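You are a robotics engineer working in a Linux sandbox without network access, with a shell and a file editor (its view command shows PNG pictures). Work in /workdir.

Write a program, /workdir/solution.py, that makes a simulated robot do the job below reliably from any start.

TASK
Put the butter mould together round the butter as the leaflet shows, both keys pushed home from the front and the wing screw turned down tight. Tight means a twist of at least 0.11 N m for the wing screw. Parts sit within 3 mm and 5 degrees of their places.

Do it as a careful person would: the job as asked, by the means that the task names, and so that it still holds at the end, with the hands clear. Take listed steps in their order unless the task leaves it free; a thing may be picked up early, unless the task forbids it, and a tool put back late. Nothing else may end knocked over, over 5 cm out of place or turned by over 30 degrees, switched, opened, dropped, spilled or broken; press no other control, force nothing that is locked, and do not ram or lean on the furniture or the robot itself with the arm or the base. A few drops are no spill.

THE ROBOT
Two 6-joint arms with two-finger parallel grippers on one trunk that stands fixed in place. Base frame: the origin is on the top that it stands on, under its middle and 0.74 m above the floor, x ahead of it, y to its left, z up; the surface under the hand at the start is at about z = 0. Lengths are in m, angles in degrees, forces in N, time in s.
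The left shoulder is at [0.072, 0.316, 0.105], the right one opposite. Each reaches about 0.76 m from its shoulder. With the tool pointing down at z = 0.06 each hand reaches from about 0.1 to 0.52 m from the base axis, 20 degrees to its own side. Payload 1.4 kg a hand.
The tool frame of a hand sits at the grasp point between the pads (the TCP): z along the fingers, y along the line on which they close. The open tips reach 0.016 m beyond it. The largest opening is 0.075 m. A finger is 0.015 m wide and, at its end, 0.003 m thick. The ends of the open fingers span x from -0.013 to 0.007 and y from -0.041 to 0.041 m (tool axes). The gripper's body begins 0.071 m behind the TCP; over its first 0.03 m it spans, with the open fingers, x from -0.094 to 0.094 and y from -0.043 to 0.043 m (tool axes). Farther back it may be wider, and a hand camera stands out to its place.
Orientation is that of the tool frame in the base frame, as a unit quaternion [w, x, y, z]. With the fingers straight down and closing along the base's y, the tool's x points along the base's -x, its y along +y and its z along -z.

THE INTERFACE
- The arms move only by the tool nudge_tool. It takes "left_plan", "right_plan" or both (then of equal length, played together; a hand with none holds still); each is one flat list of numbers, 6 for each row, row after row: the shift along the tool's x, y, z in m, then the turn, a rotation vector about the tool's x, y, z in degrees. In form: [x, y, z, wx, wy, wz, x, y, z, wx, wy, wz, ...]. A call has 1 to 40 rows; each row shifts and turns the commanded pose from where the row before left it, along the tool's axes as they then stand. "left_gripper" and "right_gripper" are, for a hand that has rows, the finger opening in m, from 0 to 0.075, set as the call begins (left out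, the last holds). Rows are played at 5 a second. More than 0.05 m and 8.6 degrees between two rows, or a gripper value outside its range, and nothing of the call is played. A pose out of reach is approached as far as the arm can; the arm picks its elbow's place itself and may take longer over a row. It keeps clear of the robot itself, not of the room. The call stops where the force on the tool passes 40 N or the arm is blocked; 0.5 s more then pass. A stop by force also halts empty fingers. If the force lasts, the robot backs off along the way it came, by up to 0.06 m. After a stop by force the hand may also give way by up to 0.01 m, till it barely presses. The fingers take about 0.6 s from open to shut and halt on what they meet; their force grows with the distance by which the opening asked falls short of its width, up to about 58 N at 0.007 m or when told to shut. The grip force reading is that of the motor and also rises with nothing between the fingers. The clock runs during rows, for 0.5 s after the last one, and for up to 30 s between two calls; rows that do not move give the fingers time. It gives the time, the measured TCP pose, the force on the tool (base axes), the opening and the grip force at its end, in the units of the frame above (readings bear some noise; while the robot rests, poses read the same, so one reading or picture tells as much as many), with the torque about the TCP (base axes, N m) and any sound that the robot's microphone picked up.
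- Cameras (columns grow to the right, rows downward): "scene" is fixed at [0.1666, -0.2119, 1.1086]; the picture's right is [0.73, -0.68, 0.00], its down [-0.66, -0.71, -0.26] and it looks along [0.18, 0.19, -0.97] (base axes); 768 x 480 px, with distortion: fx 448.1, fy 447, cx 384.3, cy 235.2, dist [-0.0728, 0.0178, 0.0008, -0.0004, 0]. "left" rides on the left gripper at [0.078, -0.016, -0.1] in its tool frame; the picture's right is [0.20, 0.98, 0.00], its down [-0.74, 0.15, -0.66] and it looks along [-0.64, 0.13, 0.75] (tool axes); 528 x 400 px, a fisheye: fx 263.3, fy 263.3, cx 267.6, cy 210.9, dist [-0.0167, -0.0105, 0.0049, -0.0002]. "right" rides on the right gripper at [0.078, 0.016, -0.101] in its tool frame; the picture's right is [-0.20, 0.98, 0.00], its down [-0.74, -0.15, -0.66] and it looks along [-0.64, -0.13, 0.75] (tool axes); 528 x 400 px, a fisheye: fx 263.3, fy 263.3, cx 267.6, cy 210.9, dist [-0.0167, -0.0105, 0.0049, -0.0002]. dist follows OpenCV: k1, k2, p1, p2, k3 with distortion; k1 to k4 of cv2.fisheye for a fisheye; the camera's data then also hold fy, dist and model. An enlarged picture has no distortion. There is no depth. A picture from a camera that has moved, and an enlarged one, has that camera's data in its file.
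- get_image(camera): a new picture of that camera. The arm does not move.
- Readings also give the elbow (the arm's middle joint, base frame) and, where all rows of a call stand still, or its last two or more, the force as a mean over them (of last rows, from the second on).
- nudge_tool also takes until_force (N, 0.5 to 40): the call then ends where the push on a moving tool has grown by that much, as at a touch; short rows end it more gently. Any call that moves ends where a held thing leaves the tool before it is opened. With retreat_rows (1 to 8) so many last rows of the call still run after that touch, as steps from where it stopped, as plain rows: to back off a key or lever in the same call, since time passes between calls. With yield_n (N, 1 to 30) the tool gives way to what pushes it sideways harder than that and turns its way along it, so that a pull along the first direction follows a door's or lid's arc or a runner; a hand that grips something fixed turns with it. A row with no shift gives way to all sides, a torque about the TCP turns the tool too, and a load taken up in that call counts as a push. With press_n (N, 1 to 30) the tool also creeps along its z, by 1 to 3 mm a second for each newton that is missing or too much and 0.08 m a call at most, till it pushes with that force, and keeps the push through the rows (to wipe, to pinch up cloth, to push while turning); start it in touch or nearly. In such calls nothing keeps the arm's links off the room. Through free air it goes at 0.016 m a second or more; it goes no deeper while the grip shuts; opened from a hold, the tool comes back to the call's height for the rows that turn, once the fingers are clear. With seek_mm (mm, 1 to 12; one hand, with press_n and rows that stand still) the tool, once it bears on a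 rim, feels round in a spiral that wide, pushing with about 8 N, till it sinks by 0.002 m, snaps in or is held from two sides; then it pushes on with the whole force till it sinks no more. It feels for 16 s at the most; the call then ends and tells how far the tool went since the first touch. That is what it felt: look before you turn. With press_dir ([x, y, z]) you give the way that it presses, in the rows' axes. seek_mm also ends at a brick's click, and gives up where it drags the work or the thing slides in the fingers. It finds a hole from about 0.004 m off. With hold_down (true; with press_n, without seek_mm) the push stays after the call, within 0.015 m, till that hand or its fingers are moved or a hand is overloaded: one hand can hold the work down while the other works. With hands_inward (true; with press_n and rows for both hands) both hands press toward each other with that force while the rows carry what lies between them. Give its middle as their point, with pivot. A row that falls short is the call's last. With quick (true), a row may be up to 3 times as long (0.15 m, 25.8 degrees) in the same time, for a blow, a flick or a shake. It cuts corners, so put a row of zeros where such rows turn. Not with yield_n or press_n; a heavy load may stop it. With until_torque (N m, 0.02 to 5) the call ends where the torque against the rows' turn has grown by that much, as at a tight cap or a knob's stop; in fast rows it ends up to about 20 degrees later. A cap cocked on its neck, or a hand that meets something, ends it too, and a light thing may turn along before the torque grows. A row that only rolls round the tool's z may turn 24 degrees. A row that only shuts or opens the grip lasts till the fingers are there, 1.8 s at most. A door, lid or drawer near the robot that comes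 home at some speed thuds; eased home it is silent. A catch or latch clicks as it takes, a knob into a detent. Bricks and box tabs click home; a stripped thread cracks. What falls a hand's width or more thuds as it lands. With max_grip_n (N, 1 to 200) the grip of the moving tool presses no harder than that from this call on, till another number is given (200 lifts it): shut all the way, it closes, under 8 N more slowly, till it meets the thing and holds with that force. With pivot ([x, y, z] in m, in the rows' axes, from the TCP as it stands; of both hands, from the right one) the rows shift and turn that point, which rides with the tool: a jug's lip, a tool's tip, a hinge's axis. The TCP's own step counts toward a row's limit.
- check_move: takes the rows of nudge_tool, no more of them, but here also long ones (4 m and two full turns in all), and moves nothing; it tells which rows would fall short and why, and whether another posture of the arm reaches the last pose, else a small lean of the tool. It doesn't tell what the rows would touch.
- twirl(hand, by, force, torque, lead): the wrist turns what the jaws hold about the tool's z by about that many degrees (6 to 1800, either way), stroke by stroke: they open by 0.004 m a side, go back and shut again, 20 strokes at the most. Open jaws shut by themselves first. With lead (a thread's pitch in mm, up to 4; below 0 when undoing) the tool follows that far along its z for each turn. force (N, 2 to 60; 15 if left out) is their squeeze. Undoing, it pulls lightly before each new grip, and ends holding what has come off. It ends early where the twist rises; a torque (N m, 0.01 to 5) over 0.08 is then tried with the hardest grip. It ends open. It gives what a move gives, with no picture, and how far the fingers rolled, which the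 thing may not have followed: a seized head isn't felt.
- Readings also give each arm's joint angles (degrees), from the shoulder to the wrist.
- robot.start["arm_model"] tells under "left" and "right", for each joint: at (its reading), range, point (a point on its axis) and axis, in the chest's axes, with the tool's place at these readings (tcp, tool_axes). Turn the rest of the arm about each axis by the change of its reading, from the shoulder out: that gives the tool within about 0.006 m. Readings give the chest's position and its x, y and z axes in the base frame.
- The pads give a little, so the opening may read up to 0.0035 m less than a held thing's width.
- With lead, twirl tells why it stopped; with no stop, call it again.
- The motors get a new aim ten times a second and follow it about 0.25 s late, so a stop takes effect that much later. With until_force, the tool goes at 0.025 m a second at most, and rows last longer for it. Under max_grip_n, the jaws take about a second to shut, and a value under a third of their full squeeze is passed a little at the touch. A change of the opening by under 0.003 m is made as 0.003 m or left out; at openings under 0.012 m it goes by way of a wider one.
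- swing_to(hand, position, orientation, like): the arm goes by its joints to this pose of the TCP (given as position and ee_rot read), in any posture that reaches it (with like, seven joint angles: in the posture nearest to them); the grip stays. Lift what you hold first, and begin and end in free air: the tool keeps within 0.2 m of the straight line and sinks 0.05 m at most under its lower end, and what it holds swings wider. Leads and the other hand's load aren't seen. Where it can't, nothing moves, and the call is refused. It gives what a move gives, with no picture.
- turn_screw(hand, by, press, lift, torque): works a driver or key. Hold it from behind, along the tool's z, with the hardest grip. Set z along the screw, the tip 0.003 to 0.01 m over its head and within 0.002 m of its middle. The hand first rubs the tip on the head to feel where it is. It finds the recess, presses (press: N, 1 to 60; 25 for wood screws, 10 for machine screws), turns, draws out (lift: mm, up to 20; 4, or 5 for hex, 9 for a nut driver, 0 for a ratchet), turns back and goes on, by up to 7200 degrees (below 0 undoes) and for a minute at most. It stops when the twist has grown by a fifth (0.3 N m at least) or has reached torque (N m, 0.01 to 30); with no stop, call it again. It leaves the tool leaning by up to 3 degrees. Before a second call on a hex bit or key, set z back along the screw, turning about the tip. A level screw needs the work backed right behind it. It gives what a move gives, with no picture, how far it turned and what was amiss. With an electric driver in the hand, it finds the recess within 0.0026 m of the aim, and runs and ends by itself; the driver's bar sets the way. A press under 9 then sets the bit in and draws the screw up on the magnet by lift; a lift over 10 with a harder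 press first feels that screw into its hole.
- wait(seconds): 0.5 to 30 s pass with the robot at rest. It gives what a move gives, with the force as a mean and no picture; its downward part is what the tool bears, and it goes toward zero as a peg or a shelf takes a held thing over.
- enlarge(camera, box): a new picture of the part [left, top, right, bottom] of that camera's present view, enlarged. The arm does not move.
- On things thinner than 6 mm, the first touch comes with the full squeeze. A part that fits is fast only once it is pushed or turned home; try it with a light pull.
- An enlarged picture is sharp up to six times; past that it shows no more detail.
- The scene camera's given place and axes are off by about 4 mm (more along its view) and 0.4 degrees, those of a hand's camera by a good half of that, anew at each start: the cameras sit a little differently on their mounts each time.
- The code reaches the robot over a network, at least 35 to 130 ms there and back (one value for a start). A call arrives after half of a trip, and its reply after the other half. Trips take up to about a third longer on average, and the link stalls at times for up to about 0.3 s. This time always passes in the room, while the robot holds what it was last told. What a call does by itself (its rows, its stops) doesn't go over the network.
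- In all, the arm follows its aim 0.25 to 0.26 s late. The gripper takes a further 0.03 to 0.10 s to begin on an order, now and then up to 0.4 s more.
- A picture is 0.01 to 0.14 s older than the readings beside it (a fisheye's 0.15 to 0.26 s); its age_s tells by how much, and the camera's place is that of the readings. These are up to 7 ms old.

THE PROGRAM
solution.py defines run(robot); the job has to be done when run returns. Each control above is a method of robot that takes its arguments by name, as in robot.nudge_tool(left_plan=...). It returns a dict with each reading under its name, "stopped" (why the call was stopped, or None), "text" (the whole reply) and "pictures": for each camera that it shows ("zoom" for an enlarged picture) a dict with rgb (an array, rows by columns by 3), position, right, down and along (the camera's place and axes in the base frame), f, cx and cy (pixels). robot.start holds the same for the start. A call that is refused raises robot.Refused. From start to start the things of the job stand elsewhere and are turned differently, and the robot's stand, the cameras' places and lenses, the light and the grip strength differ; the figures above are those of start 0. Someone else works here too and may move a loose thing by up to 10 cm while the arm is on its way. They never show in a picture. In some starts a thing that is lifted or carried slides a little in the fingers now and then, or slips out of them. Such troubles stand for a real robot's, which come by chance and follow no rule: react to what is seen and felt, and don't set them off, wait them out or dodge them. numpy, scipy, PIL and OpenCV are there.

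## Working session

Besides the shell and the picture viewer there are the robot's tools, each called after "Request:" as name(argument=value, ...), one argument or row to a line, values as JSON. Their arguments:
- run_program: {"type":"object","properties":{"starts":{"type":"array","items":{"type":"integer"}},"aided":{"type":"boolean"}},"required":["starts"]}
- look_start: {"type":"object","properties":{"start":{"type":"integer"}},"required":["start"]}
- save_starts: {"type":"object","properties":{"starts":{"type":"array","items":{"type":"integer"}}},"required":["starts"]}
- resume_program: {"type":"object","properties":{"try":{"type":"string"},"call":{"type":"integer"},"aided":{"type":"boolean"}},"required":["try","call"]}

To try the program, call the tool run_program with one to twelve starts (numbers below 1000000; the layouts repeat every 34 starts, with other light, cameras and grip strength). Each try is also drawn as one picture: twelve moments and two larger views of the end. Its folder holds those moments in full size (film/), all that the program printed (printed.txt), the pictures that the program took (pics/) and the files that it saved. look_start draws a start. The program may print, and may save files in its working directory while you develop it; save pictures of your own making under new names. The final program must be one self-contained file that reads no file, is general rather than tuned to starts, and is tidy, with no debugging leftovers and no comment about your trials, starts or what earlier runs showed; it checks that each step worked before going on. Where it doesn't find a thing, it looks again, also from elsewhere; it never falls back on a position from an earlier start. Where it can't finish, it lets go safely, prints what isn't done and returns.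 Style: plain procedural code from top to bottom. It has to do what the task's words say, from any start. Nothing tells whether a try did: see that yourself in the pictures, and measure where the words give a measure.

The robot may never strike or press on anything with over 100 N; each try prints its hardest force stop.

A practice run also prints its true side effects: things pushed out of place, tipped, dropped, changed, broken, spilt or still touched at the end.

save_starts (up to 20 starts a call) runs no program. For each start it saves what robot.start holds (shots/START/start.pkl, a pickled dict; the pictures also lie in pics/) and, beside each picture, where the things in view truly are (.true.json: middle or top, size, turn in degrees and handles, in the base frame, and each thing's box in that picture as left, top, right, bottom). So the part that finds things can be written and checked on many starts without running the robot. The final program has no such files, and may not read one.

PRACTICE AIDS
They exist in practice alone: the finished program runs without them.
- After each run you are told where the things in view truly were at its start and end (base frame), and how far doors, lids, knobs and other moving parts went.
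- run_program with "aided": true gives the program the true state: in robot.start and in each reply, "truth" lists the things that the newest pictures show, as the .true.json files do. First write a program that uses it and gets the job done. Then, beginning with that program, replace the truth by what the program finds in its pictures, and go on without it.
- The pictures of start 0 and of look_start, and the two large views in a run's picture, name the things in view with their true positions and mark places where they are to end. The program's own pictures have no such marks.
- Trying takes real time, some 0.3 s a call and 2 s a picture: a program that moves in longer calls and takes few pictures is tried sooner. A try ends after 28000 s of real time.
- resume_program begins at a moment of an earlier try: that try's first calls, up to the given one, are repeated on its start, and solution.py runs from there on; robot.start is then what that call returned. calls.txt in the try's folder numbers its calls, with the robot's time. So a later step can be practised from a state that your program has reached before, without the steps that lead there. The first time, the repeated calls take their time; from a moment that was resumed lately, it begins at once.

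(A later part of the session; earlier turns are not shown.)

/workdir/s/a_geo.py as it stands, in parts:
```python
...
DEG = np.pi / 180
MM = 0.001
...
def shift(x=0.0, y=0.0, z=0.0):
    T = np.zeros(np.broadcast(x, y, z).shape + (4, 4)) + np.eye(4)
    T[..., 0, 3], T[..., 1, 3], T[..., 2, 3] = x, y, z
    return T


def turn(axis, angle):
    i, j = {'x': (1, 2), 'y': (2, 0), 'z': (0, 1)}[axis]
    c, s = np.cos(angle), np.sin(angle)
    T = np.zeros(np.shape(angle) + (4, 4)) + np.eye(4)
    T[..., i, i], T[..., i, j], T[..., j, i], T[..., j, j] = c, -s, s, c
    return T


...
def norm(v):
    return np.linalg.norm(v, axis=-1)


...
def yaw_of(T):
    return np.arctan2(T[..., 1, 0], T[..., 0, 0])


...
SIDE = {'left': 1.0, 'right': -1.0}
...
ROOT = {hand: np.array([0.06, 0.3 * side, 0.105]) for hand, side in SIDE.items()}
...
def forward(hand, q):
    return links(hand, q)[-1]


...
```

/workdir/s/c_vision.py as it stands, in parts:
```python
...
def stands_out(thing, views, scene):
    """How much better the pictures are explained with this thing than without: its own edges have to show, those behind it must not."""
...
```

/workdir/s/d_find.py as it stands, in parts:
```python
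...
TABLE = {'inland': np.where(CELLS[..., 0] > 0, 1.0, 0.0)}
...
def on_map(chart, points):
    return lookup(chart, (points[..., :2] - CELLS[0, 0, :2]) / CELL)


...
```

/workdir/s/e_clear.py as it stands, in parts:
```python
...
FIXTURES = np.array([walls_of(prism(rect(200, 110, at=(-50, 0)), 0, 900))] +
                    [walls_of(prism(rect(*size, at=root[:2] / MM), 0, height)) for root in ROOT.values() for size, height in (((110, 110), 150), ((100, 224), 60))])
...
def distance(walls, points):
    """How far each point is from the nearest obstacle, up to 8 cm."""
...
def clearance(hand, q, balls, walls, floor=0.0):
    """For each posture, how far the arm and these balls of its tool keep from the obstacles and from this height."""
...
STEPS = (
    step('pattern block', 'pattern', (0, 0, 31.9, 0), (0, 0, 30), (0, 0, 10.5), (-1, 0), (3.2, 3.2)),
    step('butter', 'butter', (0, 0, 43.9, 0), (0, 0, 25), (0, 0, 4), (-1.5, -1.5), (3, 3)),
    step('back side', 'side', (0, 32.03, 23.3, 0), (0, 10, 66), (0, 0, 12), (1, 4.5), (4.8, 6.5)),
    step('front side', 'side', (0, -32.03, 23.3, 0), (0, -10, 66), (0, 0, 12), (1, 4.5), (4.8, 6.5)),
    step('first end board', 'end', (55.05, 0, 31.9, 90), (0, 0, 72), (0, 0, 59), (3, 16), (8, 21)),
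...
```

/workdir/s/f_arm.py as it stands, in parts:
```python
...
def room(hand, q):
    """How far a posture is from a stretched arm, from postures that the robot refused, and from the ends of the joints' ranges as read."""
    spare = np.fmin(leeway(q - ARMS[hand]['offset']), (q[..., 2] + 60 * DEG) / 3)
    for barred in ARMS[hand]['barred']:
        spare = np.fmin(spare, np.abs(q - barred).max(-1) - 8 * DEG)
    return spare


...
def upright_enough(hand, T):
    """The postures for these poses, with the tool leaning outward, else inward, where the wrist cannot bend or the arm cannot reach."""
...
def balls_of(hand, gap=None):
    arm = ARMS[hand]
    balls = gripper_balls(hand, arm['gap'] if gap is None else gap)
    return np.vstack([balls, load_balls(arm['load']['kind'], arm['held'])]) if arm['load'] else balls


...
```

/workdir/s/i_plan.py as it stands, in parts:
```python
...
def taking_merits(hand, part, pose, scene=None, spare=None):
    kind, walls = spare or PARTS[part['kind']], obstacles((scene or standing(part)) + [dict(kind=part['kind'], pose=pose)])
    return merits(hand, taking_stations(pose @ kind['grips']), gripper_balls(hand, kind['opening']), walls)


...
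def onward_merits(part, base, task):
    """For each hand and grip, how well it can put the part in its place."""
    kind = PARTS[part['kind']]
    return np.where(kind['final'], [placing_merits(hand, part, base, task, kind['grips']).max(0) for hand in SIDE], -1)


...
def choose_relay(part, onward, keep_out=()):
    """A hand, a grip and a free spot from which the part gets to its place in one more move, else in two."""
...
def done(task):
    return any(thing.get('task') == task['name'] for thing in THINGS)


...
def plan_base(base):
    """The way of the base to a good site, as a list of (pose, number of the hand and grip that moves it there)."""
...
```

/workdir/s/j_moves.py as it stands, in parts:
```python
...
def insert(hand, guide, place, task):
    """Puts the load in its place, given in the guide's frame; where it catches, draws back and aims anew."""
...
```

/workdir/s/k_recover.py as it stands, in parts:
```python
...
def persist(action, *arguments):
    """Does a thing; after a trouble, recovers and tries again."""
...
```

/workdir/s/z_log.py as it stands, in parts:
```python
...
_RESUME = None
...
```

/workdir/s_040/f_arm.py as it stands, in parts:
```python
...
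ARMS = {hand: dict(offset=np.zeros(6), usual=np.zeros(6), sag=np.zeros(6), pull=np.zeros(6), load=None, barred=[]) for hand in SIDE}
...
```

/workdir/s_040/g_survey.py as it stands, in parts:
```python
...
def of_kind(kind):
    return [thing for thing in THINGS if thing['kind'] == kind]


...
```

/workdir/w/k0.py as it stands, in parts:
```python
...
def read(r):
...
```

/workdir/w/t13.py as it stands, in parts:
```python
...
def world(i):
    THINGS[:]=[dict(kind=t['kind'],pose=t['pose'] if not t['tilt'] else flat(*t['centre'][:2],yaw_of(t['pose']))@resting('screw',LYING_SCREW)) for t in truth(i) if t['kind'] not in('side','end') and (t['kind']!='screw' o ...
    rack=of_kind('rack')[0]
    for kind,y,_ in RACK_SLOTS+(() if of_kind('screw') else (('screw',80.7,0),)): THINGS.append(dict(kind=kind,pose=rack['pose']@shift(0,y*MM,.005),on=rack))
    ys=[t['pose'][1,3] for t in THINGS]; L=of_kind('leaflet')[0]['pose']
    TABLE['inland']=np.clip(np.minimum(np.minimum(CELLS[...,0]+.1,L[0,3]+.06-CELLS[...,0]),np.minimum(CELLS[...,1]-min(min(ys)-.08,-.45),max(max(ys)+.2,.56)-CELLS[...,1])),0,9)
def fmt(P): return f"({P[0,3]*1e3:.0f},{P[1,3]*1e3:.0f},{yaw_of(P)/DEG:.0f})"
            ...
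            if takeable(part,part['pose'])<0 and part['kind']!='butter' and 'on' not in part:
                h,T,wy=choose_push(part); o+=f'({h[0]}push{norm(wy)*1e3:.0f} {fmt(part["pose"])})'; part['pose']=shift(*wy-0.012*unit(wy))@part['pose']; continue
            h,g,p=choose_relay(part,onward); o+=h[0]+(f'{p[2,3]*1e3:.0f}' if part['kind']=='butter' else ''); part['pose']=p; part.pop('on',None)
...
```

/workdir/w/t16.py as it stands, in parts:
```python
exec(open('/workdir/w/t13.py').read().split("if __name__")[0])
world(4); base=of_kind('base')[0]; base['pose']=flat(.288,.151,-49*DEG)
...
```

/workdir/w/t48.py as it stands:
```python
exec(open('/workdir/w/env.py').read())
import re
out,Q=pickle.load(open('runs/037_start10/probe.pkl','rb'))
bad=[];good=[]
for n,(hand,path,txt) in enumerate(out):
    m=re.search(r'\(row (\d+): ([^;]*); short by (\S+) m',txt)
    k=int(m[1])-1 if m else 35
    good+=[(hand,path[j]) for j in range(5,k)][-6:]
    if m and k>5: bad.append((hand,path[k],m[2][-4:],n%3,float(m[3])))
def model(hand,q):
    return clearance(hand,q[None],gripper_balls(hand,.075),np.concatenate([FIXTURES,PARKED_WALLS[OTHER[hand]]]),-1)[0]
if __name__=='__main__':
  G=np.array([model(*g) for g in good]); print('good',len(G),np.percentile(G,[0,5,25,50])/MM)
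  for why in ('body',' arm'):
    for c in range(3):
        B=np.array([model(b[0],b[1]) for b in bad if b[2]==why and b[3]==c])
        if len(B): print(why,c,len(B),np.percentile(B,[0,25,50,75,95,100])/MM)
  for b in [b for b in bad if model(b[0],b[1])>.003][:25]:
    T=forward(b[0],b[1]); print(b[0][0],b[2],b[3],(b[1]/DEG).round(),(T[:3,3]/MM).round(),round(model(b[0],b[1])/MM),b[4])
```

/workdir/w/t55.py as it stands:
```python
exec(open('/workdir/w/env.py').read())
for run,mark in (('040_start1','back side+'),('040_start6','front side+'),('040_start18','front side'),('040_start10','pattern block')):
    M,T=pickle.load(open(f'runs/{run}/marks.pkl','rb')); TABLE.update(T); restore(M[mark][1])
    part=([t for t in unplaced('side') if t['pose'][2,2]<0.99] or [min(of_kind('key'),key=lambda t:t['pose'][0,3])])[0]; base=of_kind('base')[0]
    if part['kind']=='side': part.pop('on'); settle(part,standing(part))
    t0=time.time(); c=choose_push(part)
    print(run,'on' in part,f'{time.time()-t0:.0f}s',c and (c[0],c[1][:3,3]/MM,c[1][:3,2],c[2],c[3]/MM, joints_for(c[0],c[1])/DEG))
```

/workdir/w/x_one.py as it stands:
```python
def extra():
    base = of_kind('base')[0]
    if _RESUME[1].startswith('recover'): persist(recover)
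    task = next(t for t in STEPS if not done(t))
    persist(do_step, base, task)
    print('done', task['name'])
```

```bash
cd /workdir; python3 w/t48.py; python3 - <<'E'
exec(open('/workdir/w/t48.py').read().replace("__name__=='__main__'","0"))
for h,q,why,c,s in bad:
    if c==1 and abs(q[3])>75*DEG: print(h[0],(q/DEG).round(),(forward(h,q)[:3,3]/MM).round(),round(model(h,q)/MM),s)
print('good')
for h,q in good:
    T=forward(h,q)
    if q[3]>78*DEG and norm(T[:2,3]-ROOT[h][:2])<.13: print(h[0],(q/DEG).round(),(T[:3,3]/MM).round(),round(model(h,q)/MM))
E
```

```text
good 4193 [-95.64 -41.36 -12.03   2.56]
body 0 42 [-88.96 -53.5  -21.02 -13.62  -5.98  -0.32]
body 1 114 [-72.24 -17.55 -11.41  -7.99  -4.04  -0.66]
body 2 61 [-79.08 -51.53 -35.55 -14.3   -1.68   2.15]
 arm 0 60 [-56.07 -35.69 -28.3  -22.79 -15.   -11.81]
 arm 2 3 [-47.72 -41.17 -34.62 -34.22 -33.9  -33.82]
r [ 88. -18.  50.  76.  22. -86.] [ 169. -193.   78.] -9 0.006
r [-20. -31.  48.  82.  18. 116.] [ 165. -355.   72.] -13 0.005
l [ 84. -40.  43.  80.  -6. -63.] [ 93. 405. 110.] -7 0.005
l [-27. -16.  46.  80.  -8.  58.] [164. 313.  76.] -7 0.004
l [  10.  -43.   49.   77.    0. -106.] [195. 280.  95.] -15 0.007
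l [-93.   7.  36.  79. -10.  38.] [108. 179.  66.] -45 0.007
r [-75. -31.  49.  76. -19.  37.] [ 160. -363.   95.] -17 0.006
r [ 31. -16.  46.  78. -12. 113.] [ 136. -168.   66.] -8 0.005
l [ 41. -16.  44.  80. -20. -17.] [ 91. 385.  85.] -20 0.003
r [ 55. -30.  44.  78.  -7. -42.] [ 123. -224.   89.] -5 0.003
r [ 38. -18.  46.  76.  -1.  86.] [ 125. -188.   62.] -2 0.005
l [ 37. -41.  43.  80.   9.  42.] [133. 361. 111.] -5 0.005
l [ 11. -28.  41.  82.  20.  25.] [154. 277. 109.] -25 0.004
l [-54.   8.  49.  77. -10.  81.] [162. 283.  33.] -12 0.005
l [ -61.  -38.   48.   81.  -31. -105.] [159. 223.  90.] -8 0.004
l [ 57. -40.  44.  78.  -2. -46.] [137. 372. 107.] -8 0.005
l [-29. -34.  46.  80.  25.  -7.] [ 88. 200. 111.] -10 0.004
r [-26. -42.  43.  76.  20.  13.] [ 129. -386.  120.] -21 0.003
l [ 15. -43.  45.  78. -29.  11.] [116. 404. 130.] -19 0.003
l [ 65. -35.  42.  83. -11. -74.] [116. 394. 107.] -8 0.006
r [101.  -4.  30.  77.  22.  31.] [  71. -137.   93.] -72 0.005
r [-46. -29.  43.  83.  18.  81.] [ 127. -386.   93.] -10 0.004
r [ -9. -24.  50.  76.  12. -72.] [ 143. -391.   73.] -6 0.004
l [ 41.  -5.  40.  80. -13.  -3.] [108. 387.  82.] -23 0.004
r [-30. -22.  49.  78. -20.  38.] [ 166. -267.   85.] -13 0.011
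l [ 91.  -9.  42.  78.  -6. -89.] [ 83. 427.  56.] -3 0.008
l [-70. -37.  50.  77. -12.  81.] [169. 226.  91.] -10 0.007
l [ 83. -41.  45.  76.   1. -43.] [104. 399. 103.] -8 0.004
l [-78. -36.  46.  81.  -4.  70.] [132. 215.  97.] -7 0.004
r [ -4. -30.  46.  81.   5. -70.] [ 151. -363.   90.] -9 0.006
l [ 45. -36.  47.  77.  -0. -21.] [128. 346.  87.] -8 0.01
l [-46. -27.  39.  85.  -6. -61.] [117. 212. 110.] -8 0.007
r [ 23. -32.  43.  80.  -4.  48.] [ 134. -220.  106.] -9 0.005
l [-89. -45.  44.  80.  -4.  20.] [ 90. 216. 115.] -18 0.006
r [-78. -49.  45.  82. -15.  45.] [ 146. -360.  126.] -12 0.003
l [-47. -38.  40.  81.  -7.   3.] [136. 251. 123.] -26 0.008
r [14.  2. 42. 75.  6. -9.] [ 154. -300.   56.] -26 0.005
l [-18. -40.  49.  76.   2.  83.] [183. 302.  88.] -4 0.003
good
r [-21. -31.  44.  81.  17. 104.] [ 176. -351.   87.] -5
r [-21. -31.  45.  81.  17. 106.] [ 174. -352.   85.] -6
r [-21. -31.  46.  81.  17. 108.] [ 173. -352.   82.] -8
r [-20. -31.  46.  82.  18. 110.] [ 171. -353.   79.] -9
r [-20. -31.  47.  82.  18. 112.] [ 169. -353.   77.] -10
r [-20. -31.  48.  82.  18. 114.] [ 167. -354.   74.] -12
l [ 76. -39.  39.  80.  -5. -55.] [108. 409. 127.] 9
l [ 77. -39.  40.  80.  -6. -56.] [105. 408. 124.] 6
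l [ 79. -39.  40.  80.  -6. -58.] [103. 408. 121.] 4
l [ 80. -40.  41.  80.  -6. -59.] [100. 407. 118.] 1
l [ 81. -40.  42.  80.  -6. -60.] [ 98. 407. 115.] -2
l [ 82. -40.  43.  80.  -6. -62.] [ 95. 406. 112.] -4
l [80.  5. 34. 85. 31. 36.] [140. 399.  89.] -5
r [ 33. -14.  42.  83. -15.  60.] [ 100. -178.   96.] 5
r [ 35. -14.  43.  83. -15.  61.] [  94. -178.   94.] 5
r [ 36. -14.  44.  83. -16.  63.] [  89. -177.   93.] 4
r [ 37. -13.  44.  83. -16.  64.] [  83. -177.   91.] 0
r [ 38. -13.  45.  83. -16.  65.] [  78. -177.   89.] -4
r [ 39. -13.  46.  83. -17.  67.] [  73. -178.   87.] -4
l [-21. -18.  42.  80.  -7.  51.] [176. 313.  90.] 4
l [-22. -17.  43.  80.  -7.  53.] [174. 313.  87.] 2
l [-23. -17.  43.  80.  -7.  54.] [172. 313.  85.] 0
l [-24. -17.  44.  80.  -7.  55.] [170. 313.  83.] -1
l [-25. -17.  45.  80.  -7.  56.] [168. 313.  80.] -3
l [-26. -16.  45.  80.  -8.  57.] [166. 313.  78.] -5
r [-20. -43.  44.  82.  31.  53.] [ 127. -382.  118.] 3
r [-20. -43.  44.  82.  31.  54.] [ 125. -383.  116.] 1
r [-20. -43.  45.  82.  32.  55.] [ 124. -383.  114.] -1
r [-20. -44.  46.  82.  32.  56.] [ 122. -384.  112.] -2
r [-20. -44.  46.  82.  33.  57.] [ 120. -384.  110.] -3
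r [-20. -44.  47.  82.  33.  58.] [ 118. -385.  109.] -4
l [ 39. -18.  40.  80. -17. -15.] [110. 391.  96.] -11
l [ 39. -17.  41.  80. -18. -16.] [107. 390.  94.] -13
l [ 40. -17.  42.  80. -18. -16.] [104. 389.  92.] -14
l [ 40. -17.  42.  80. -18. -16.] [101. 388.  90.] -16
l [ 40. -17.  43.  80. -19. -17.] [ 98. 387.  89.] -17
l [ 41. -16.  44.  80. -19. -17.] [ 94. 386.  87.] -19
r [ 47. -30.  41.  78.  -6. -37.] [ 142. -225.  104.] 11
l [ 54.   2.  36.  81. -20. -27.] [ 94. 412.  77.] 8
l [ 55.   3.  36.  81. -20. -28.] [ 91. 410.  75.] 5
l [ 55.   3.  37.  81. -21. -28.] [ 88. 409.  74.] 2
l [ 56.   4.  37.  81. -21. -29.] [ 85. 407.  72.] -2
l [ 56.   5.  38.  81. -21. -29.] [ 82. 406.  71.] -5
l [ 57.   5.  38.  81. -22. -30.] [ 78. 404.  70.] -8
l [ 31. -35.  38.  78.   7.  36.] [159. 365. 122.] 15
l [ 33. -36.  39.  79.   8.  38.] [152. 365. 120.] 15
l [ 34. -38.  40.  79.   8.  39.] [145. 364. 117.] 8
l [ 36. -39.  42.  80.   8.  41.] [139. 363. 114.] 1
l [ 13. -28.  36.  82.  17.  21.] [172. 292. 126.] -14
l [ 13. -28.  37.  82.  17.  21.] [169. 289. 123.] -16
l [ 12. -28.  38.  82.  18.  22.] [166. 287. 120.] -18
l [ 12. -28.  39.  82.  18.  23.] [163. 284. 117.] -19
l [ 12. -28.  39.  82.  19.  23.] [160. 282. 114.] -21
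l [ 11. -28.  40.  82.  20.  24.] [157. 280. 111.] -23
l [ 53. -39.  39.  78.  -2. -40.] [147. 376. 125.] 7
l [ 53. -39.  40.  78.  -2. -41.] [145. 376. 122.] 5
l [ 54. -39.  41.  78.  -2. -42.] [144. 375. 119.] 3
l [ 55. -40.  42.  78.  -2. -43.] [142. 374. 116.] 1
l [ 56. -40.  42.  78.  -2. -44.] [140. 373. 113.] -2
l [ 56. -40.  43.  78.  -2. -45.] [139. 373. 110.] -5
l [-62. -30.  45.  82.  -0. -99.] [ 77. 176.  88.] -7
l [-24. -33.  42.  80.  22.  -6.] [113. 204. 121.] 2
l [-25. -33.  43.  80.  22.  -6.] [109. 203. 119.] 1
l [-26. -33.  43.  80.  23.  -6.] [105. 202. 117.] -1
l [-27. -33.  44.  80.  23.  -6.] [100. 201. 116.] -4
l [-27. -34.  45.  80.  24.  -7.] [ 96. 201. 114.] -7
l [-28. -34.  45.  80.  24.  -7.] [ 92. 200. 112.] -6
l [ 16. -41.  39.  79. -24.   9.] [133. 399. 145.] -13
l [ 16. -41.  40.  79. -25.   9.] [130. 400. 142.] -14
l [ 16. -42.  41.  79. -26.  10.] [128. 400. 140.] -16
l [ 16. -42.  42.  79. -26.  10.] [125. 401. 137.] -17
l [ 15. -42.  43.  79. -27.  10.] [122. 402. 135.] -18
l [ 15. -43.  44.  78. -28.  10.] [119. 403. 133.] -19
l [ 58. -34.  37.  82.  -9. -62.] [133. 396. 127.] 6
l [ 60. -35.  38.  83.  -9. -64.] [130. 396. 124.] 2
l [ 61. -35.  38.  83. -10. -66.] [127. 395. 121.] -1
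l [ 62. -35.  39.  83. -10. -68.] [124. 395. 117.] -3
l [ 63. -35.  40.  83. -10. -70.] [122. 395. 114.] -5
l [ 64. -35.  41.  83. -11. -72.] [119. 394. 111.] -6
r [-44. -29.  38.  83.  16.  70.] [ 143. -387.  111.] -1
r [-44. -29.  39.  83.  16.  72.] [ 140. -387.  108.] -3
r [-45. -29.  40.  83.  17.  74.] [ 138. -387.  105.] -4
r [-45. -29.  41.  83.  17.  76.] [ 135. -387.  102.] -6
r [-46. -29.  41.  83.  17.  77.] [ 133. -386.   99.] -7
r [-46. -29.  42.  83.  18.  79.] [ 130. -386.   96.] -9
l [-48. -28.  41.  81.   1. -70.] [101. 186. 103.] 4
l [-50. -28.  42.  82.   1. -71.] [ 97. 186. 100.] 1
l [-51. -28.  43.  82.   1. -73.] [ 92. 186.  98.] 1
l [-53. -28.  43.  82.   1. -74.] [ 88. 186.  95.] 1
l [-54. -28.  44.  82.   1. -76.] [ 84. 187.  93.] -1
l [-56. -28.  45.  82.   1. -77.] [ 79. 187.  90.] -5
l [ 39.  -8.  37.  80. -11.  -2.] [126. 393.  91.] -14
l [ 39.  -8.  37.  80. -12.  -2.] [123. 392.  90.] -15
l [ 40.  -7.  38.  80. -12.  -3.] [120. 391.  88.] -17
l [ 40.  -7.  38.  80. -12.  -3.] [117. 390.  86.] -18
l [ 40.  -6.  39.  80. -12.  -3.] [114. 389.  85.] -20
l [ 41.  -6.  39.  80. -13.  -3.] [111. 388.  83.] -21
l [-64. -35.  41.  81.  -4.  60.] [151. 222. 115.] -5
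l [-67. -35.  42.  81.  -4.  62.] [148. 220. 112.] -6
l [-69. -35.  43.  81.  -4.  63.] [145. 219. 109.] -6
l [-71. -35.  44.  81.  -4.  65.] [142. 218. 106.] -7
l [-74. -35.  45.  81.  -4.  66.] [139. 217. 103.] -7
l [-76. -36.  45.  81.  -4.  68.] [135. 216. 100.] -7
r [ -7. -30.  40.  81.   4. -59.] [ 164. -364.  112.] 5
r [ -7. -30.  41.  81.   5. -61.] [ 162. -364.  108.] 2
r [ -6. -30.  42.  81.   5. -63.] [ 160. -363.  105.] -1
r [ -6. -30.  43.  81.   5. -65.] [ 158. -363.  101.] -3
r [ -5. -30.  44.  81.   5. -67.] [ 155. -363.   97.] -6
r [ -4. -30.  45.  81.   5. -68.] [ 153. -363.   94.] -8
l [-42. -22.  33.  84.  -6. -57.] [141. 203. 121.] 8
l [-43. -23.  35.  84.  -6. -58.] [135. 205. 118.] 2
l [-44. -25.  36.  84.  -6. -59.] [129. 207. 115.] -2
l [-45. -26.  38.  84.  -6. -60.] [123. 209. 113.] -5
l [-91. -19.  36.  78.   7.  38.] [ 65. 171. 102.] -23
l [-27.   8.  38.  83. -12. -88.] [158. 240.  41.] 8
l [-28.   9.  39.  83. -12. -89.] [155. 240.  39.] 5
l [-29.   9.  39.  83. -12. -91.] [151. 241.  36.] 1
l [-29.  10.  40.  83. -12. -93.] [148. 241.  34.] -2
l [-30.  11.  40.  83. -12. -94.] [145. 242.  32.] -5
l [-31.  12.  41.  83. -13. -96.] [142. 243.  30.] -8
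r [ 16. -32.  38.  80.  -4.  41.] [ 158. -231.  123.] 11
r [ 17. -32.  39.  80.  -4.  42.] [ 154. -229.  120.] 8
r [ 18. -32.  40.  80.  -4.  43.] [ 150. -227.  118.] 5
r [ 19. -32.  40.  80.  -4.  44.] [ 146. -225.  115.] 2
r [ 20. -32.  41.  80.  -4.  46.] [ 142. -223.  112.] -1
r [ 22. -32.  42.  80.  -4.  47.] [ 138. -221.  109.] -5
l [-75. -43.  40.  80.  -4.  18.] [109. 213. 130.] -13
l [-77. -43.  40.  80.  -4.  18.] [106. 213. 128.] -14
l [-79. -44.  41.  80.  -4.  19.] [103. 213. 125.] -15
l [-82. -44.  42.  80.  -4.  19.] [ 99. 214. 122.] -16
l [-84. -44.  42.  80.  -4.  19.] [ 96. 214. 120.] -16
l [-86. -45.  43.  80.  -4.  20.] [ 93. 215. 117.] -17
r [-77. -48.  44.  82. -14.  43.] [ 147. -361.  129.] -9
l [ 16.  -1.  37.  83. -30.  -9.] [140. 402.  99.] -19
l [ 16.  -0.  37.  83. -30.  -9.] [138. 402.  99.] -21
l [ 15.   0.  38.  83. -31.  -9.] [136. 402.  98.] -22
r [ 27. -28.  38.  81.  -4.   4.] [ 146. -241.  117.] -7
r [ 27. -30.  39.  81.  -4.   5.] [ 140. -243.  114.] -10
r [ 28. -31.  40.  81.  -4.   5.] [ 134. -244.  111.] -12
r [ 29. -32.  42.  81.  -4.   6.] [ 128. -245.  107.] -13
r [ 29. -34.  43.  81.  -4.   6.] [ 122. -247.  104.] -15
r [ 30. -35.  45.  81.  -4.   7.] [ 117. -248.  100.] -16
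l [-41. -31.  34.  79.  -6.   9.] [168. 240. 134.] -8
l [-42. -32.  35.  79.  -6.   8.] [162. 241. 133.] -11
l [-43. -33.  36.  80.  -6.   7.] [157. 243. 131.] -14
l [-44. -35.  37.  80.  -7.   6.] [151. 245. 129.] -17
l [-45. -36.  38.  81.  -7.   5.] [146. 246. 127.] -20
l [-46. -37.  39.  81.  -7.   4.] [141. 249. 125.] -23
r [ 65. -33.  44.  81.   7.  98.] [  93. -175.   94.] -6
r [ 67. -34.  45.  81.   7. 100.] [  87. -179.   90.] -10
l [-86. -22.  32.  80.   0.  -9.] [ 62. 172. 127.] -1
l [-88. -24.  33.  80.   0. -11.] [ 55. 177. 125.] -6
l [-90. -25.  34.  80.   0. -13.] [ 48. 182. 123.] -6
l [-93. -26.  36.  80.   0. -16.] [ 42. 187. 120.] -2
l [-95. -27.  37.  80.   0. -18.] [ 36. 193. 118.] 3
l [-97. -29.  38.  80.   0. -20.] [ 30. 198. 116.] 9
r [-37. -27.  34.  85.   7.  17.] [ 135. -366.  132.] 12
r [-39. -28.  35.  85.   7.  16.] [ 128. -366.  129.] 7
r [-40. -29.  36.  85.   7.  14.] [ 122. -365.  127.] 2
r [-41. -31.  38.  85.   7.  13.] [ 115. -363.  124.] -3
r [-43. -32.  39.  85.   7.  12.] [ 109. -362.  122.] -8
r [-44. -34.  40.  85.   7.  10.] [ 103. -360.  119.] -13
```

```bash
cd /workdir; python3 - <<'E'
import sys; sys.path.insert(0,'w'); from ed import ed
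ed('i_plan', "    for heading in np.arange(0, 360, 30) * DEG:\n        way = turn('z', yaw_of(part['pose']) + heading)", "    for heading in np.arange(0, 360, 15) * DEG:\n        way = turn('z', yaw_of(part['pose']) + heading)")
ed('j_moves', '''def approach(hand,''', '''def first_station(hand, T, above, away):
    """The posture of the first look: 5 cm farther from this pose than the second, or less where the arm lacks the room."""
    for extra in (0.05, 0.025):
        try:
            q = upright_enough(hand, shift(*(above + extra) * away) @ T)
        except Trouble:
            continue
        if room(hand, q) > 0 and clearance(hand, q - ARMS[hand]['offset'], balls_of(hand), FIXTURES) > 0.008:
            return q
    return upright_enough(hand, shift(*above * away) @ T)


def approach(hand,''', "upright_enough(hand, shift(*(above + 0.05) * away) @ thing['pose'] @ grip), away, opening)", "first_station(hand, thing['pose'] @ grip, above, away), away, opening)")
E
sed -i 's/h,T,wy=choose_push/h,T,_,wy=choose_push/' w/t13.py; python3 w/t55.py; (python3 w/t13.py $(seq 0 11) > /tmp/p1.txt 2>&1 & python3 w/t13.py $(seq 12 23) > /tmp/p2.txt 2>&1; wait); cat /tmp/p1.txt /tmp/p2.txt | cut -c1-210
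```

```text
040_start1 True 6s ('left', array([283.71, 299.48,  51.74]), array([-0., -0., -1.]), 0.0, array([  4.36, -41.77,   0.  ]), array([ 11.16,  -8.21,  39.09,  59.12,  -0.  , -84.8 ]))
040_start6 True 1s ('left', array([468.67, 507.03,  38.21]), array([ 0.12,  0.06, -0.99]), 0.0, array([-68.43,  88.67,   0.  ]), array([ 21.3 ,  38.69, -17.24,  60.59,  -0.77,  73.69]))
040_start18 False 1s ('left', array([263.4 , 369.47,  32.  ]), array([-0., -0., -1.]), 0.013, array([-71.01, -11.93,   0.  ]), array([ 29.92,  -5.93,  41.89,  54.04,  -0.  , -69.61]))
040_start10 False 1s ('right', array([ 125.37, -233.06,   20.38]), array([-0.19, -0.2 , -0.96]), 0.0, array([41.48,  6.57,  0.  ]), array([37.06, -9.69, 52.77, 62.75,  2.37, 28.39]))
0 (442,229,38)->(362,249,58) n5 legs[np.int32(2)] 10s | pat:L but:l44L sid:L sid:L end:L end:L pre:rL bar:L key:L key:L scr:L 13s
1 (418,166,-81)->(298,186,-71) n7 legs[np.int32(3)] 9s | pat:L but:l44L sid:L sid:L end:L end:L pre:R bar:lL key:L key:rL scr:L 11s
2 (439,104,-88)->(299,124,-98) n8 legs[np.int32(3)] 7s  move bar| pat:L but:r44L sid:L sid:L end:L end:L pre:L bar:L key:R key:rL scr:L 9s
3 (427,103,-163)->(267,163,107) n10 legs[np.int32(4)] 4s | pat:rL but:r5L sid:L sid:L end:L end:L pre:R bar:L key:L key:R scr:L 6s
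4 (408,111,-89)->(308,131,-49) n6 legs[np.int32(3)] 4s | pat:R but:r5L sid:L sid:L end:L end:L pre:L bar:L key:rR key:R scr:L 6s
5 (406,105,-103)->(266,105,-23) n15 legs[np.int32(3)] 3s  move bar| pat:R but:R sid:L sid:L end:L end:L pre:R bar:L key:rR key:rR scr:L 7s
6 (423,238,91)->(323,278,31) n8 legs[np.int32(6)] 5s  move bar| pat:L but:L sid:L sid:L end:L end:L pre:L bar:L key:lL key:rL scr:L 8s
7 (388,151,90)->(328,171,90) n4 legs[np.int32(6)] 7s | pat:L but:r44L sid:L sid:L end:L end:L pre:R bar:L key:L key:rL scr:L 9s
8 (420,253,-99)->(340,253,-69) n5 legs[np.int32(7)] 8s  move bar| pat:rL but:L sid:L sid:L end:L end:L pre:L bar:L key:L key:L scr:L 11s
9 (443,208,-87)->(303,208,-77) n8 legs[np.int32(3)] 7s  move bar| pat:rL but:l5L sid:L sid:L end:L end:L pre:R bar:L key:L key:L scr:L 9s
10 (239,51,71)->(219,91,81) n3 legs[np.int32(11)] 6s  move key(!!)| pat:rL but:R sid:L sid:L end:L end:L pre:R bar:L key:(rpush42 (144,-233,9))rL key:R scr:rrrr 11s
11 (370,297,-94)->(310,257,-74) n6 legs[np.int32(7)] 9s  move bar| pat:L but:l5L sid:L sid:L end:L end:L pre:L bar:L key:L key:L scr:L 10s
12 (399,36,91)->(299,136,81) n6 legs[np.int32(6)] 7s | pat:rL but:r44L sid:L sid:L end:L end:L pre:L bar:L key:rL key:R scr:L 9s
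13 (477,284,-16)->(357,244,-76) n7 legs[np.int32(3)] 7s | pat:rL but:r5L sid:L sid:L end:L end:L pre:L bar:L key:lL key:L scr:L 9s
14 (464,195,20)->(324,195,20) n8 legs[np.int32(2)] 7s  move bar| pat:rL but:l44L sid:L sid:L end:L end:L pre:R bar:L key:rL key:rR scr:L 9s
15 (445,181,-95)->(325,201,-55) n8 legs[np.int32(3)] 7s  move bar| pat:L but:l44L sid:L sid:L end:L end:L pre:rL bar:L key:L key:rL scr:L 11s
16 (385,250,-92)->(365,250,-122) n4 legs[np.int32(7)] 10s | pat:L but:l5L sid:L sid:L end:L end:L pre:L bar:L key:L key:rL scr:L 13s
17 (393,189,87)->(333,209,97) n4 legs[np.int32(6)] 6s | pat:L but:L sid:L sid:L end:L end:L pre:L bar:L key:L key:rL scr:L 8s
18 (497,334,-2)->(317,274,28) n10 legs[np.int32(2)] 7s  move bar| pat:L but:L sid:L sid:L end:L end:L pre:L bar:L key:rL key:rL scr:lR 9s
19 (461,206,5)->(341,186,-55) n7 legs[np.int32(3)] 6s | pat:rL but:r44L sid:L sid:L end:L end:L pre:R bar:L key:rR key:L scr:L 7s
20 (446,222,177)->(306,262,137) n8 legs[np.int32(5)] 5s  move pattern| pat:L but:L sid:L sid:L end:L end:L pre:L bar:L key:rL key:rL scr:L 7s
21 (425,203,179)->(225,83,-91) n11 legs[np.int32(7)] 7s | pat:lL but:L sid:L sid:L end:L end:L pre:L bar:L key:R scr:L 9s
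22 (517,242,1)->(317,202,21) n11 legs[np.int32(2)] 6s  move pattern move bar| pat:L but:l44L sid:L sid:L end:L end:L pre:L bar:rlL key:L key:L scr:lR 10s
23 (426,-151,89)->(306,-151,89) n8 legs[np.int32(10)] 3s  move pattern(!!)| pat:(rpush42 (99,-449,-149))rR but:R sid:L sid:L end:R end:R pre:R bar:(lpush42 (218,-133,-136))lL key:R key:R scr:L 9s
```

```bash
cd /workdir; python3 - <<'E'
import sys; sys.path.insert(0,'w'); from ed import ed
ed('i_plan', '''            if distance(others, swept).min() < min(0.01, distance(others, points).min() - 0.0015) or on_map(TABLE['inland'], swept).min() < 0.03:
''', '''            if np.any(distance(others, swept) < least) or on_map(TABLE['inland'], swept).min() < 0.03:
''', '''[::7]), []
''', '''[::7]), []
    least = np.clip(distance(others, points) - 0.003, -1, np.clip(distance(others, points).min() - 0.0015, -0.002, 0.01))
''')
E
python3 w/t55.py; cat > w/t58.py <<'E'
exec(open('/workdir/w/t13.py').read().replace("__name__=='__main__'","0"))
world(10); base=of_kind('base')[0]; way=plan_base(base); base['pose']=way[-1][0]
for task in STEPS[:-1]:
    part=[t for t in of_kind(task['kind']) if 'task' not in t][0]; part.update(on=base,pose=base['pose']@task['places'][0],task=task['name'])
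part=of_kind('screw')[0]; task=STEPS[-1]; on=onward_merits(part,base,task); print(fmt(part['pose'])); print(on.round(1))
for n in range(3):
    print([np.flatnonzero(taking_merits(h,part,part['pose'])>0).tolist() for h in SIDE])
    h,g,p=choose_relay(part,on); print(h,fmt(p),p[2,:3]); part['pose']=p
E
python3 w/t58.py
```

```text
040_start1 True 4s ('left', array([365.64, 241.91,  89.33]), array([ 0.4 , -0.08, -0.91]), 0.0, array([-15.03,  39.22,   0.  ]), array([-18.81,  -6.54,  31.48,  41.27,  -3.27,  50.91]))
040_start6 True 1s ('left', array([468.67, 507.03,  38.21]), array([ 0.12,  0.06, -0.99]), 0.0, array([-68.43,  88.67,   0.  ]), array([ 21.3 ,  38.69, -17.24,  60.59,  -0.77,  73.69]))
040_start18 False 1s ('left', array([263.4 , 369.47,  32.  ]), array([-0., -0., -1.]), 0.013, array([-71.01, -11.93,   0.  ]), array([ 29.92,  -5.93,  41.89,  54.04,  -0.  , -69.61]))
040_start10 False 1s ('right', array([ 125.37, -233.06,   20.38]), array([-0.19, -0.2 , -0.96]), 0.0, array([41.48,  6.57,  0.  ]), array([37.06, -9.69, 52.77, 62.75,  2.37, 28.39]))
(401,193,-19)
[[ 2.2  2.2  2.5  2.5  3.   3.   2.6  2.6  3.   3.   2.7  2.7  3.   3.   2.8  2.8  3.   3.  -1.  -1.  -1.  -1.  -1.  -1.  -1.  -1.  -1.  -1.  -1.  -1.  -1.  -1.  -1.  -1. ]
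 [-1.  -1.  -1.  -1.  -1.  -1.  -1.  -1.   2.9  2.9  2.2  2.2  3.   3.   2.7  2.7  3.   3.  -1.  -1.   3.   3.  -1.  -1.   2.9  2.9 -1.  -1.  -1.  -1.  -1.  -1.  -1.  -1. ]]
[[19, 20, 23, 24, 27, 28, 31, 32], [19]]
right (410,151,0) [ 0.    0.97 -0.26]
[[28, 31, 32], [19]]
right (423,148,-30) [ 0.    0.97 -0.26]
[[19, 20, 23, 24, 27, 28, 31, 32], [19, 23]]
right (410,151,0) [ 0.    0.97 -0.26]
```

```bash
cd /workdir; python3 - <<'E'
import sys; sys.path.insert(0,'w'); from ed import ed
ed('i_plan', '''    options = []
    for k in [k for k in np.argsort(-worth) if first[k] > 0.4 and moved[k] and max(last[k], between[k]) > 0.4][:30]:
''', '''    options, direct = [], 0
    for k in [k for k in np.argsort(-worth) if first[k] > 0.4 and moved[k] and max(last[k], between[k]) > 0.4][:600]:
''', '''list(SIDE)[hand], kind['grips'][grip], poses[k]))
''', '''list(SIDE)[hand], kind['grips'][grip], poses[k]))
            direct += np.minimum(onward, there).max() > 0
        if direct > 20:
            break
''')
E
python3 w/t58.py | tail -6;  (python3 w/t13.py 1 2 7 10 12 14 > /tmp/p1.txt 2>&1 & python3 w/t13.py 15 18 19 21 22 23 > /tmp/p2.txt 2>&1; wait); cat /tmp/p1.txt /tmp/p2.txt | cut -c1-210
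```

```text
[[19, 20, 23, 24, 27, 28, 31, 32], [19]]
right (372,73,30) [ 0.    0.97 -0.26]
[[32], [19, 20, 23, 24, 27, 28, 31, 32]]
right (260,-149,0) [ 0.    0.97 -0.26]
[[], [19, 20, 23, 24, 27, 28, 31, 32]]
right (247,-152,30) [ 0.    0.97 -0.26]
1 (418,166,-81)->(298,186,-71) n7 legs[np.int32(3)] 9s | pat:L but:l44L sid:L sid:L end:L end:L pre:R bar:lL key:L key:rL scr:L 11s
2 (439,104,-88)->(299,124,-98) n8 legs[np.int32(3)] 6s  move bar| pat:L but:r44L sid:L sid:L end:L end:L pre:L bar:L key:R key:rL scr:L 9s
7 (388,151,90)->(328,171,90) n4 legs[np.int32(6)] 8s | pat:L but:r44L sid:L sid:L end:L end:L pre:R bar:L key:L key:rL scr:L 10s
10 (239,51,71)->(219,91,81) n3 legs[np.int32(11)] 5s  move key(!!)| pat:rL but:R sid:L sid:L end:L end:L pre:R bar:L key:(rpush42 (144,-233,9))rL key:R scr:rR 9s
12 (399,36,91)->(299,136,81) n6 legs[np.int32(6)] 7s | pat:rL but:r44L sid:L sid:L end:L end:L pre:L bar:L key:rL key:R scr:L 9s
14 (464,195,20)->(324,195,20) n8 legs[np.int32(2)] 6s  move bar| pat:rL but:l44L sid:L sid:L end:L end:L pre:R bar:L key:rL key:rR scr:L 7s
15 (445,181,-95)->(325,201,-55) n8 legs[np.int32(3)] 7s  move bar| pat:L but:l44L sid:L sid:L end:L end:L pre:rL bar:L key:L key:rL scr:L 11s
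18 (497,334,-2)->(317,274,28) n10 legs[np.int32(2)] 8s  move bar| pat:L but:L sid:L sid:L end:L end:L pre:L bar:L key:rL key:rL scr:lR 12s
19 (461,206,5)->(341,186,-55) n7 legs[np.int32(3)] 6s | pat:rL but:r44L sid:L sid:L end:L end:L pre:R bar:L key:rR key:L scr:L 8s
21 (425,203,179)->(225,83,-91) n11 legs[np.int32(7)] 7s | pat:lL but:L sid:L sid:L end:L end:L pre:L bar:L key:R scr:L 8s
22 (517,242,1)->(317,202,21) n11 legs[np.int32(2)] 5s  move pattern move bar| pat:L but:l44L sid:L sid:L end:L end:L pre:L bar:rlL key:L key:L scr:lR 9s
23 (426,-151,89)->(306,-151,89) n8 legs[np.int32(10)] 3s  move pattern(!!)| pat:(rpush42 (99,-449,-149))rR but:R sid:L sid:L end:R end:R pre:R bar:(rpush42 (218,-133,-136))lR key:R key:R scr:L 7s
```

```bash
cd /workdir; ./mkr w/x_one.py '040_start3:recover+' '040_start14:recover++' '040_start15:recover' '040_start9:recover++' '040_start6:recover+++' '040_start1:recover+' '040_start18:front side'
```

```text
040_start3 recover+ call 353 t 471.2
040_start14 recover++ call 289 t 375.6
040_start15 recover call 197 t 294.9
040_start9 recover++ call 527 t 677.4
040_start6 recover+++ call 437 t 569.4
040_start1 recover+ call 332 t 499.6
040_start18 front side call 417 t 562.4
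```

Request:
resume_program(
  try="040_start3",
  call=353,
)

```text
start 3: the program ran to its end; ended at 629 s after 87 calls; force stops 0; side effects: none; picture: runs/041_start3/film.png
truly, at the start (base frame, m): mould base middle [0.427, 0.103, 0.078], turned -163.0 degrees; pattern block middle [0.514, -0.143, 0.006], turned -89.0 degrees; block of butter middle [0.339, -0.143, 0.021], turned 94.0 degrees; pressing block middle [0.441, -0.317, 0.017], turned 161.0 degrees; long side middle [0.452, 0.367, 0.037], turned -84.0 degrees; end board middle [0.372, 0.359, 0.033], turned -84.0 degrees; wooden key middle [0.182, -0.159, 0.009], turned -92.0 degrees; long side middle [0.491, 0.371, 0.037], turned -84.0 degrees; end board middle [0.412, 0.363, 0.033], turned -84.0 degrees; wooden key middle [0.318, -0.362, 0.009], turned 80.0 degrees; bridge bar middle [0.137, 0.028, 0.008], turned -69.0 degrees; wing screw middle [0.533, 0.376, 0.032], turned -84.0 degrees; drying block middle [0.453, 0.367, 0.01], turned -84.0 degrees; butter slab middle [0.348, -0.097, 0.003], turned -88.0 degrees; leaflet middle [0.697, -0.275, 0.133], turned -91.0 degrees
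truly, at the end (base frame, m): mould base middle [0.277, 0.141, 0.078], turned 109.0 degrees; block of butter middle [0.277, 0.141, 0.06], turned -71.0 degrees; pressing block middle [0.441, -0.317, 0.017], turned 161.0 degrees; long side middle [0.247, 0.13, 0.056], turned 109.0 degrees; end board middle [0.329, 0.283, 0.02], turned -72.0 degrees; wooden key middle [0.182, -0.159, 0.009], turned -92.0 degrees; long side middle [0.307, 0.151, 0.056], turned 109.0 degrees; end board middle [0.258, 0.193, 0.06], turned -161.0 degrees; wooden key middle [0.318, -0.362, 0.009], turned 80.0 degrees; bridge bar middle [0.137, 0.028, 0.008], turned -69.0 degrees; wing screw middle [0.533, 0.376, 0.032], turned -84.0 degrees; drying block middle [0.453, 0.367, 0.01], turned -84.0 degrees; butter slab middle [0.348, -0.097, 0.003], turned -88.0 degrees
done first end board
calls 88 real s 181 cpu 41
```

Request:
resume_program(
  try="040_start14",
  call=289,
)

```text
start 14: the program ran to its end; ended at 530 s after 120 calls; force stops 0; side effects: none; picture: runs/042_start14/film.png
truly, at the start (base frame, m): mould base middle [0.464, 0.195, 0.078], turned 20.0 degrees; pattern block middle [0.274, -0.072, 0.006], turned -87.0 degrees; block of butter middle [0.408, -0.049, 0.021], turned -100.0 degrees; pressing block middle [0.414, -0.252, 0.017], turned -153.0 degrees; long side middle [0.343, 0.457, 0.037], turned -99.0 degrees; end board middle [0.264, 0.469, 0.033], turned -99.0 degrees; wooden key middle [0.276, -0.199, 0.009], turned 161.0 degrees; long side middle [0.383, 0.451, 0.037], turned -99.0 degrees; end board middle [0.304, 0.463, 0.033], turned -99.0 degrees; wooden key middle [0.342, -0.335, 0.009], turned 63.0 degrees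; bridge bar middle [0.19, 0.1, 0.008], turned 43.0 degrees; wing screw middle [0.424, 0.445, 0.032], turned -99.0 degrees; drying block middle [0.345, 0.457, 0.01], turned -99.0 degrees; leaflet middle [0.625, -0.229, 0.133], turned -99.0 degrees; butter slab middle [0.408, -0.049, 0.003], turned -100.0 degrees
truly, at the end (base frame, m): mould base middle [0.325, 0.173, 0.078], turned -67.0 degrees; pattern block middle [0.324, 0.173, 0.038], turned 113.0 degrees; block of butter middle [0.324, 0.174, 0.06], turned -67.0 degrees; pressing block middle [0.414, -0.252, 0.017], turned -153.0 degrees; long side middle [0.422, 0.354, 0.024], turned -127.0 degrees; end board middle [0.264, 0.469, 0.033], turned -99.0 degrees; wooden key middle [0.276, -0.199, 0.009], turned 161.0 degrees; long side middle [0.354, 0.185, 0.056], turned 113.0 degrees; end board middle [0.304, 0.463, 0.033], turned -99.0 degrees; wooden key middle [0.342, -0.335, 0.009], turned 63.0 degrees; bridge bar middle [0.195, -0.084, 0.008], turned -90.0 degrees; wing screw middle [0.425, 0.445, 0.032], turned -99.0 degrees; drying block middle [0.345, 0.457, 0.01], turned -99.0 degrees
done back side
calls 121 real s 203 cpu 45
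```

Request:
resume_program(
  try="040_start15",
  call=197,
)

```text
start 15: the program ran to its end; ended at 477 s after 108 calls; force stops 0; side effects: none; picture: runs/043_start15/film.png
truly, at the start (base frame, m): mould base middle [0.445, 0.181, 0.078], turned -95.0 degrees; pattern block middle [0.231, 0.005, 0.006], turned -111.0 degrees; block of butter middle [0.405, -0.085, 0.021], turned -90.0 degrees; pressing block middle [0.509, -0.141, 0.017], turned 5.0 degrees; long side middle [0.434, 0.45, 0.037], turned -106.0 degrees; end board middle [0.357, 0.471, 0.033], turned -106.0 degrees; wooden key middle [0.237, -0.1, 0.009], turned 75.0 degrees; long side middle [0.473, 0.439, 0.037], turned -106.0 degrees; end board middle [0.396, 0.46, 0.033], turned -106.0 degrees; wooden key middle [0.354, -0.224, 0.009], turned -106.0 degrees; bridge bar middle [0.174, 0.17, 0.008], turned -171.0 degrees; wing screw middle [0.513, 0.427, 0.032], turned -106.0 degrees; drying block middle [0.436, 0.449, 0.01], turned -106.0 degrees; butter slab middle [0.405, -0.085, 0.003], turned -90.0 degrees; leaflet middle [0.686, -0.17, 0.133], turned -87.0 degrees
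truly, at the end (base frame, m): mould base middle [0.287, 0.222, 0.078], turned 21.0 degrees; pattern block middle [0.287, 0.222, 0.038], turned 21.0 degrees; block of butter middle [0.286, 0.222, 0.06], turned -159.0 degrees; pressing block middle [0.509, -0.141, 0.017], turned 5.0 degrees; long side middle [0.434, 0.45, 0.037], turned -106.0 degrees; end board middle [0.357, 0.471, 0.033], turned -106.0 degrees; long side middle [0.473, 0.439, 0.037], turned -106.0 degrees; end board middle [0.396, 0.46, 0.033], turned -106.0 degrees; wooden key middle [0.354, -0.224, 0.009], turned -106.0 degrees; bridge bar middle [0.231, -0.315, 0.008], turned -87.0 degrees; wing screw middle [0.513, 0.427, 0.032], turned -106.0 degrees; drying block middle [0.436, 0.449, 0.01], turned -106.0 degrees; butter slab middle [0.405, -0.085, 0.003], turned -90.0 degrees
done butter
calls 109 real s 217 cpu 34
```

```bash
cd /workdir; for r in 041_start3 042_start14 043_start15; do grep -v " look \| gap\| feed" runs/$r/trace.txt | cut -c1-140; done; cat > w/x_one.py <<'E'
def extra():
    base = of_kind('base')[0]
    if _RESUME[1].startswith('recover'): persist(recover)
    kind = next(t for t in STEPS if not done(t))['kind']
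    for task in [t for t in STEPS if not done(t) and t['kind'] == kind]:
        persist(do_step, base, task)
        print('done', task['name'])
E
./mkr w/x_one.py '041_start3:end' '042_start14:end' '040_start9:recover++' '040_start6:recover+++' '040_start1:recover+' '040_start18:front side'
```

```text
   0 STEP recover
   3 inspect end
   7 found_at_home False
  23   fallen_near end [328. 272.  25.] 0.13 (341.3,293.0,3.9,107.9) [ 0.   -0.82  0.57] m0.93/427 gain 0.50
  39   fallen_near end [319. 286.  20.] 0.07 (341.4,293.0,4.2,-72.1) [0.   0.82 0.57] m0.91/748 gain 0.52
  39   settled (341.4,293.0,4.2,-72.1) [0.   0.82 0.57] rack
  39 STEP first end board
  39 pick left end (403.2,365.5,5.0,-84.2) grip [ 0.  0. 51.] tilt 0 lean 0  up [0. 0. 1.]
  52 insert first end board
  83 STEP recover+
   0 STEP recover
   3 inspect side
   7 found_at_home False
  19   fallen_near side [366. 411.  25.] 0.13 (390.2,377.0,25.9,53.5) [ 0.21  0.97 -0.11] m0.96/738 gain 0.63
  31   fallen_near side [416. 359.  22.] 0.09 (388.1,377.2,26.4,53.3) [ 0.2   0.97 -0.11] m0.92/895 gain 0.64
  31   settled (388.1,377.2,26.4,53.3) [ 0.2   0.97 -0.11] rack
  31 STEP back side
  31 pick left side (374.9,455.7,5.0,-98.7) grip [68.  0. 56.] tilt 0 lean 0  up [0. 0. 1.]
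  44 insert back side
 116 STEP recover+
   0 STEP recover
   3 found_at_home False
  17   fallen_near butter [398. -98.  25.] 0.13 (399.1,-94.5,32.5,-91.7) [ 0.02  0.01 -1.  ] m0.82/208 gain 0.40
  33   fallen_near butter [399. -95.  16.] 0.07 (397.8,-95.2,32.3,-91.9) [ 0. -0. -1.] m0.86/275 gain 0.44
  33   settled (397.8,-95.2,5.0,-91.9) [0. 0. 1.] False
  33 STEP butter
  33 pick left butter (397.8,-95.2,5.0,-91.9) grip [ 0.  0. 23.] tilt -25 lean 0  up [0. 0. 1.]
  58 set_down (296.2,216.3,43.9,78.3)
  67 pick left butter (296.4,217.4,43.9,78.6) grip [13.  0. 31.] tilt -3 lean 0  up [0. 0. 1.]
  81 insert butter
 104 STEP recover+
041_start3 end call 440 t 629.1
042_start14 end call 409 t 530.0
040_start9 recover++ call 527 t 677.4
040_start6 recover+++ call 437 t 569.4
040_start1 recover+ call 332 t 499.6
040_start18 front side call 417 t 562.4
```

```bash
cd /workdir; ./mk; cp -r s s_044
```

```text
(no output)
```

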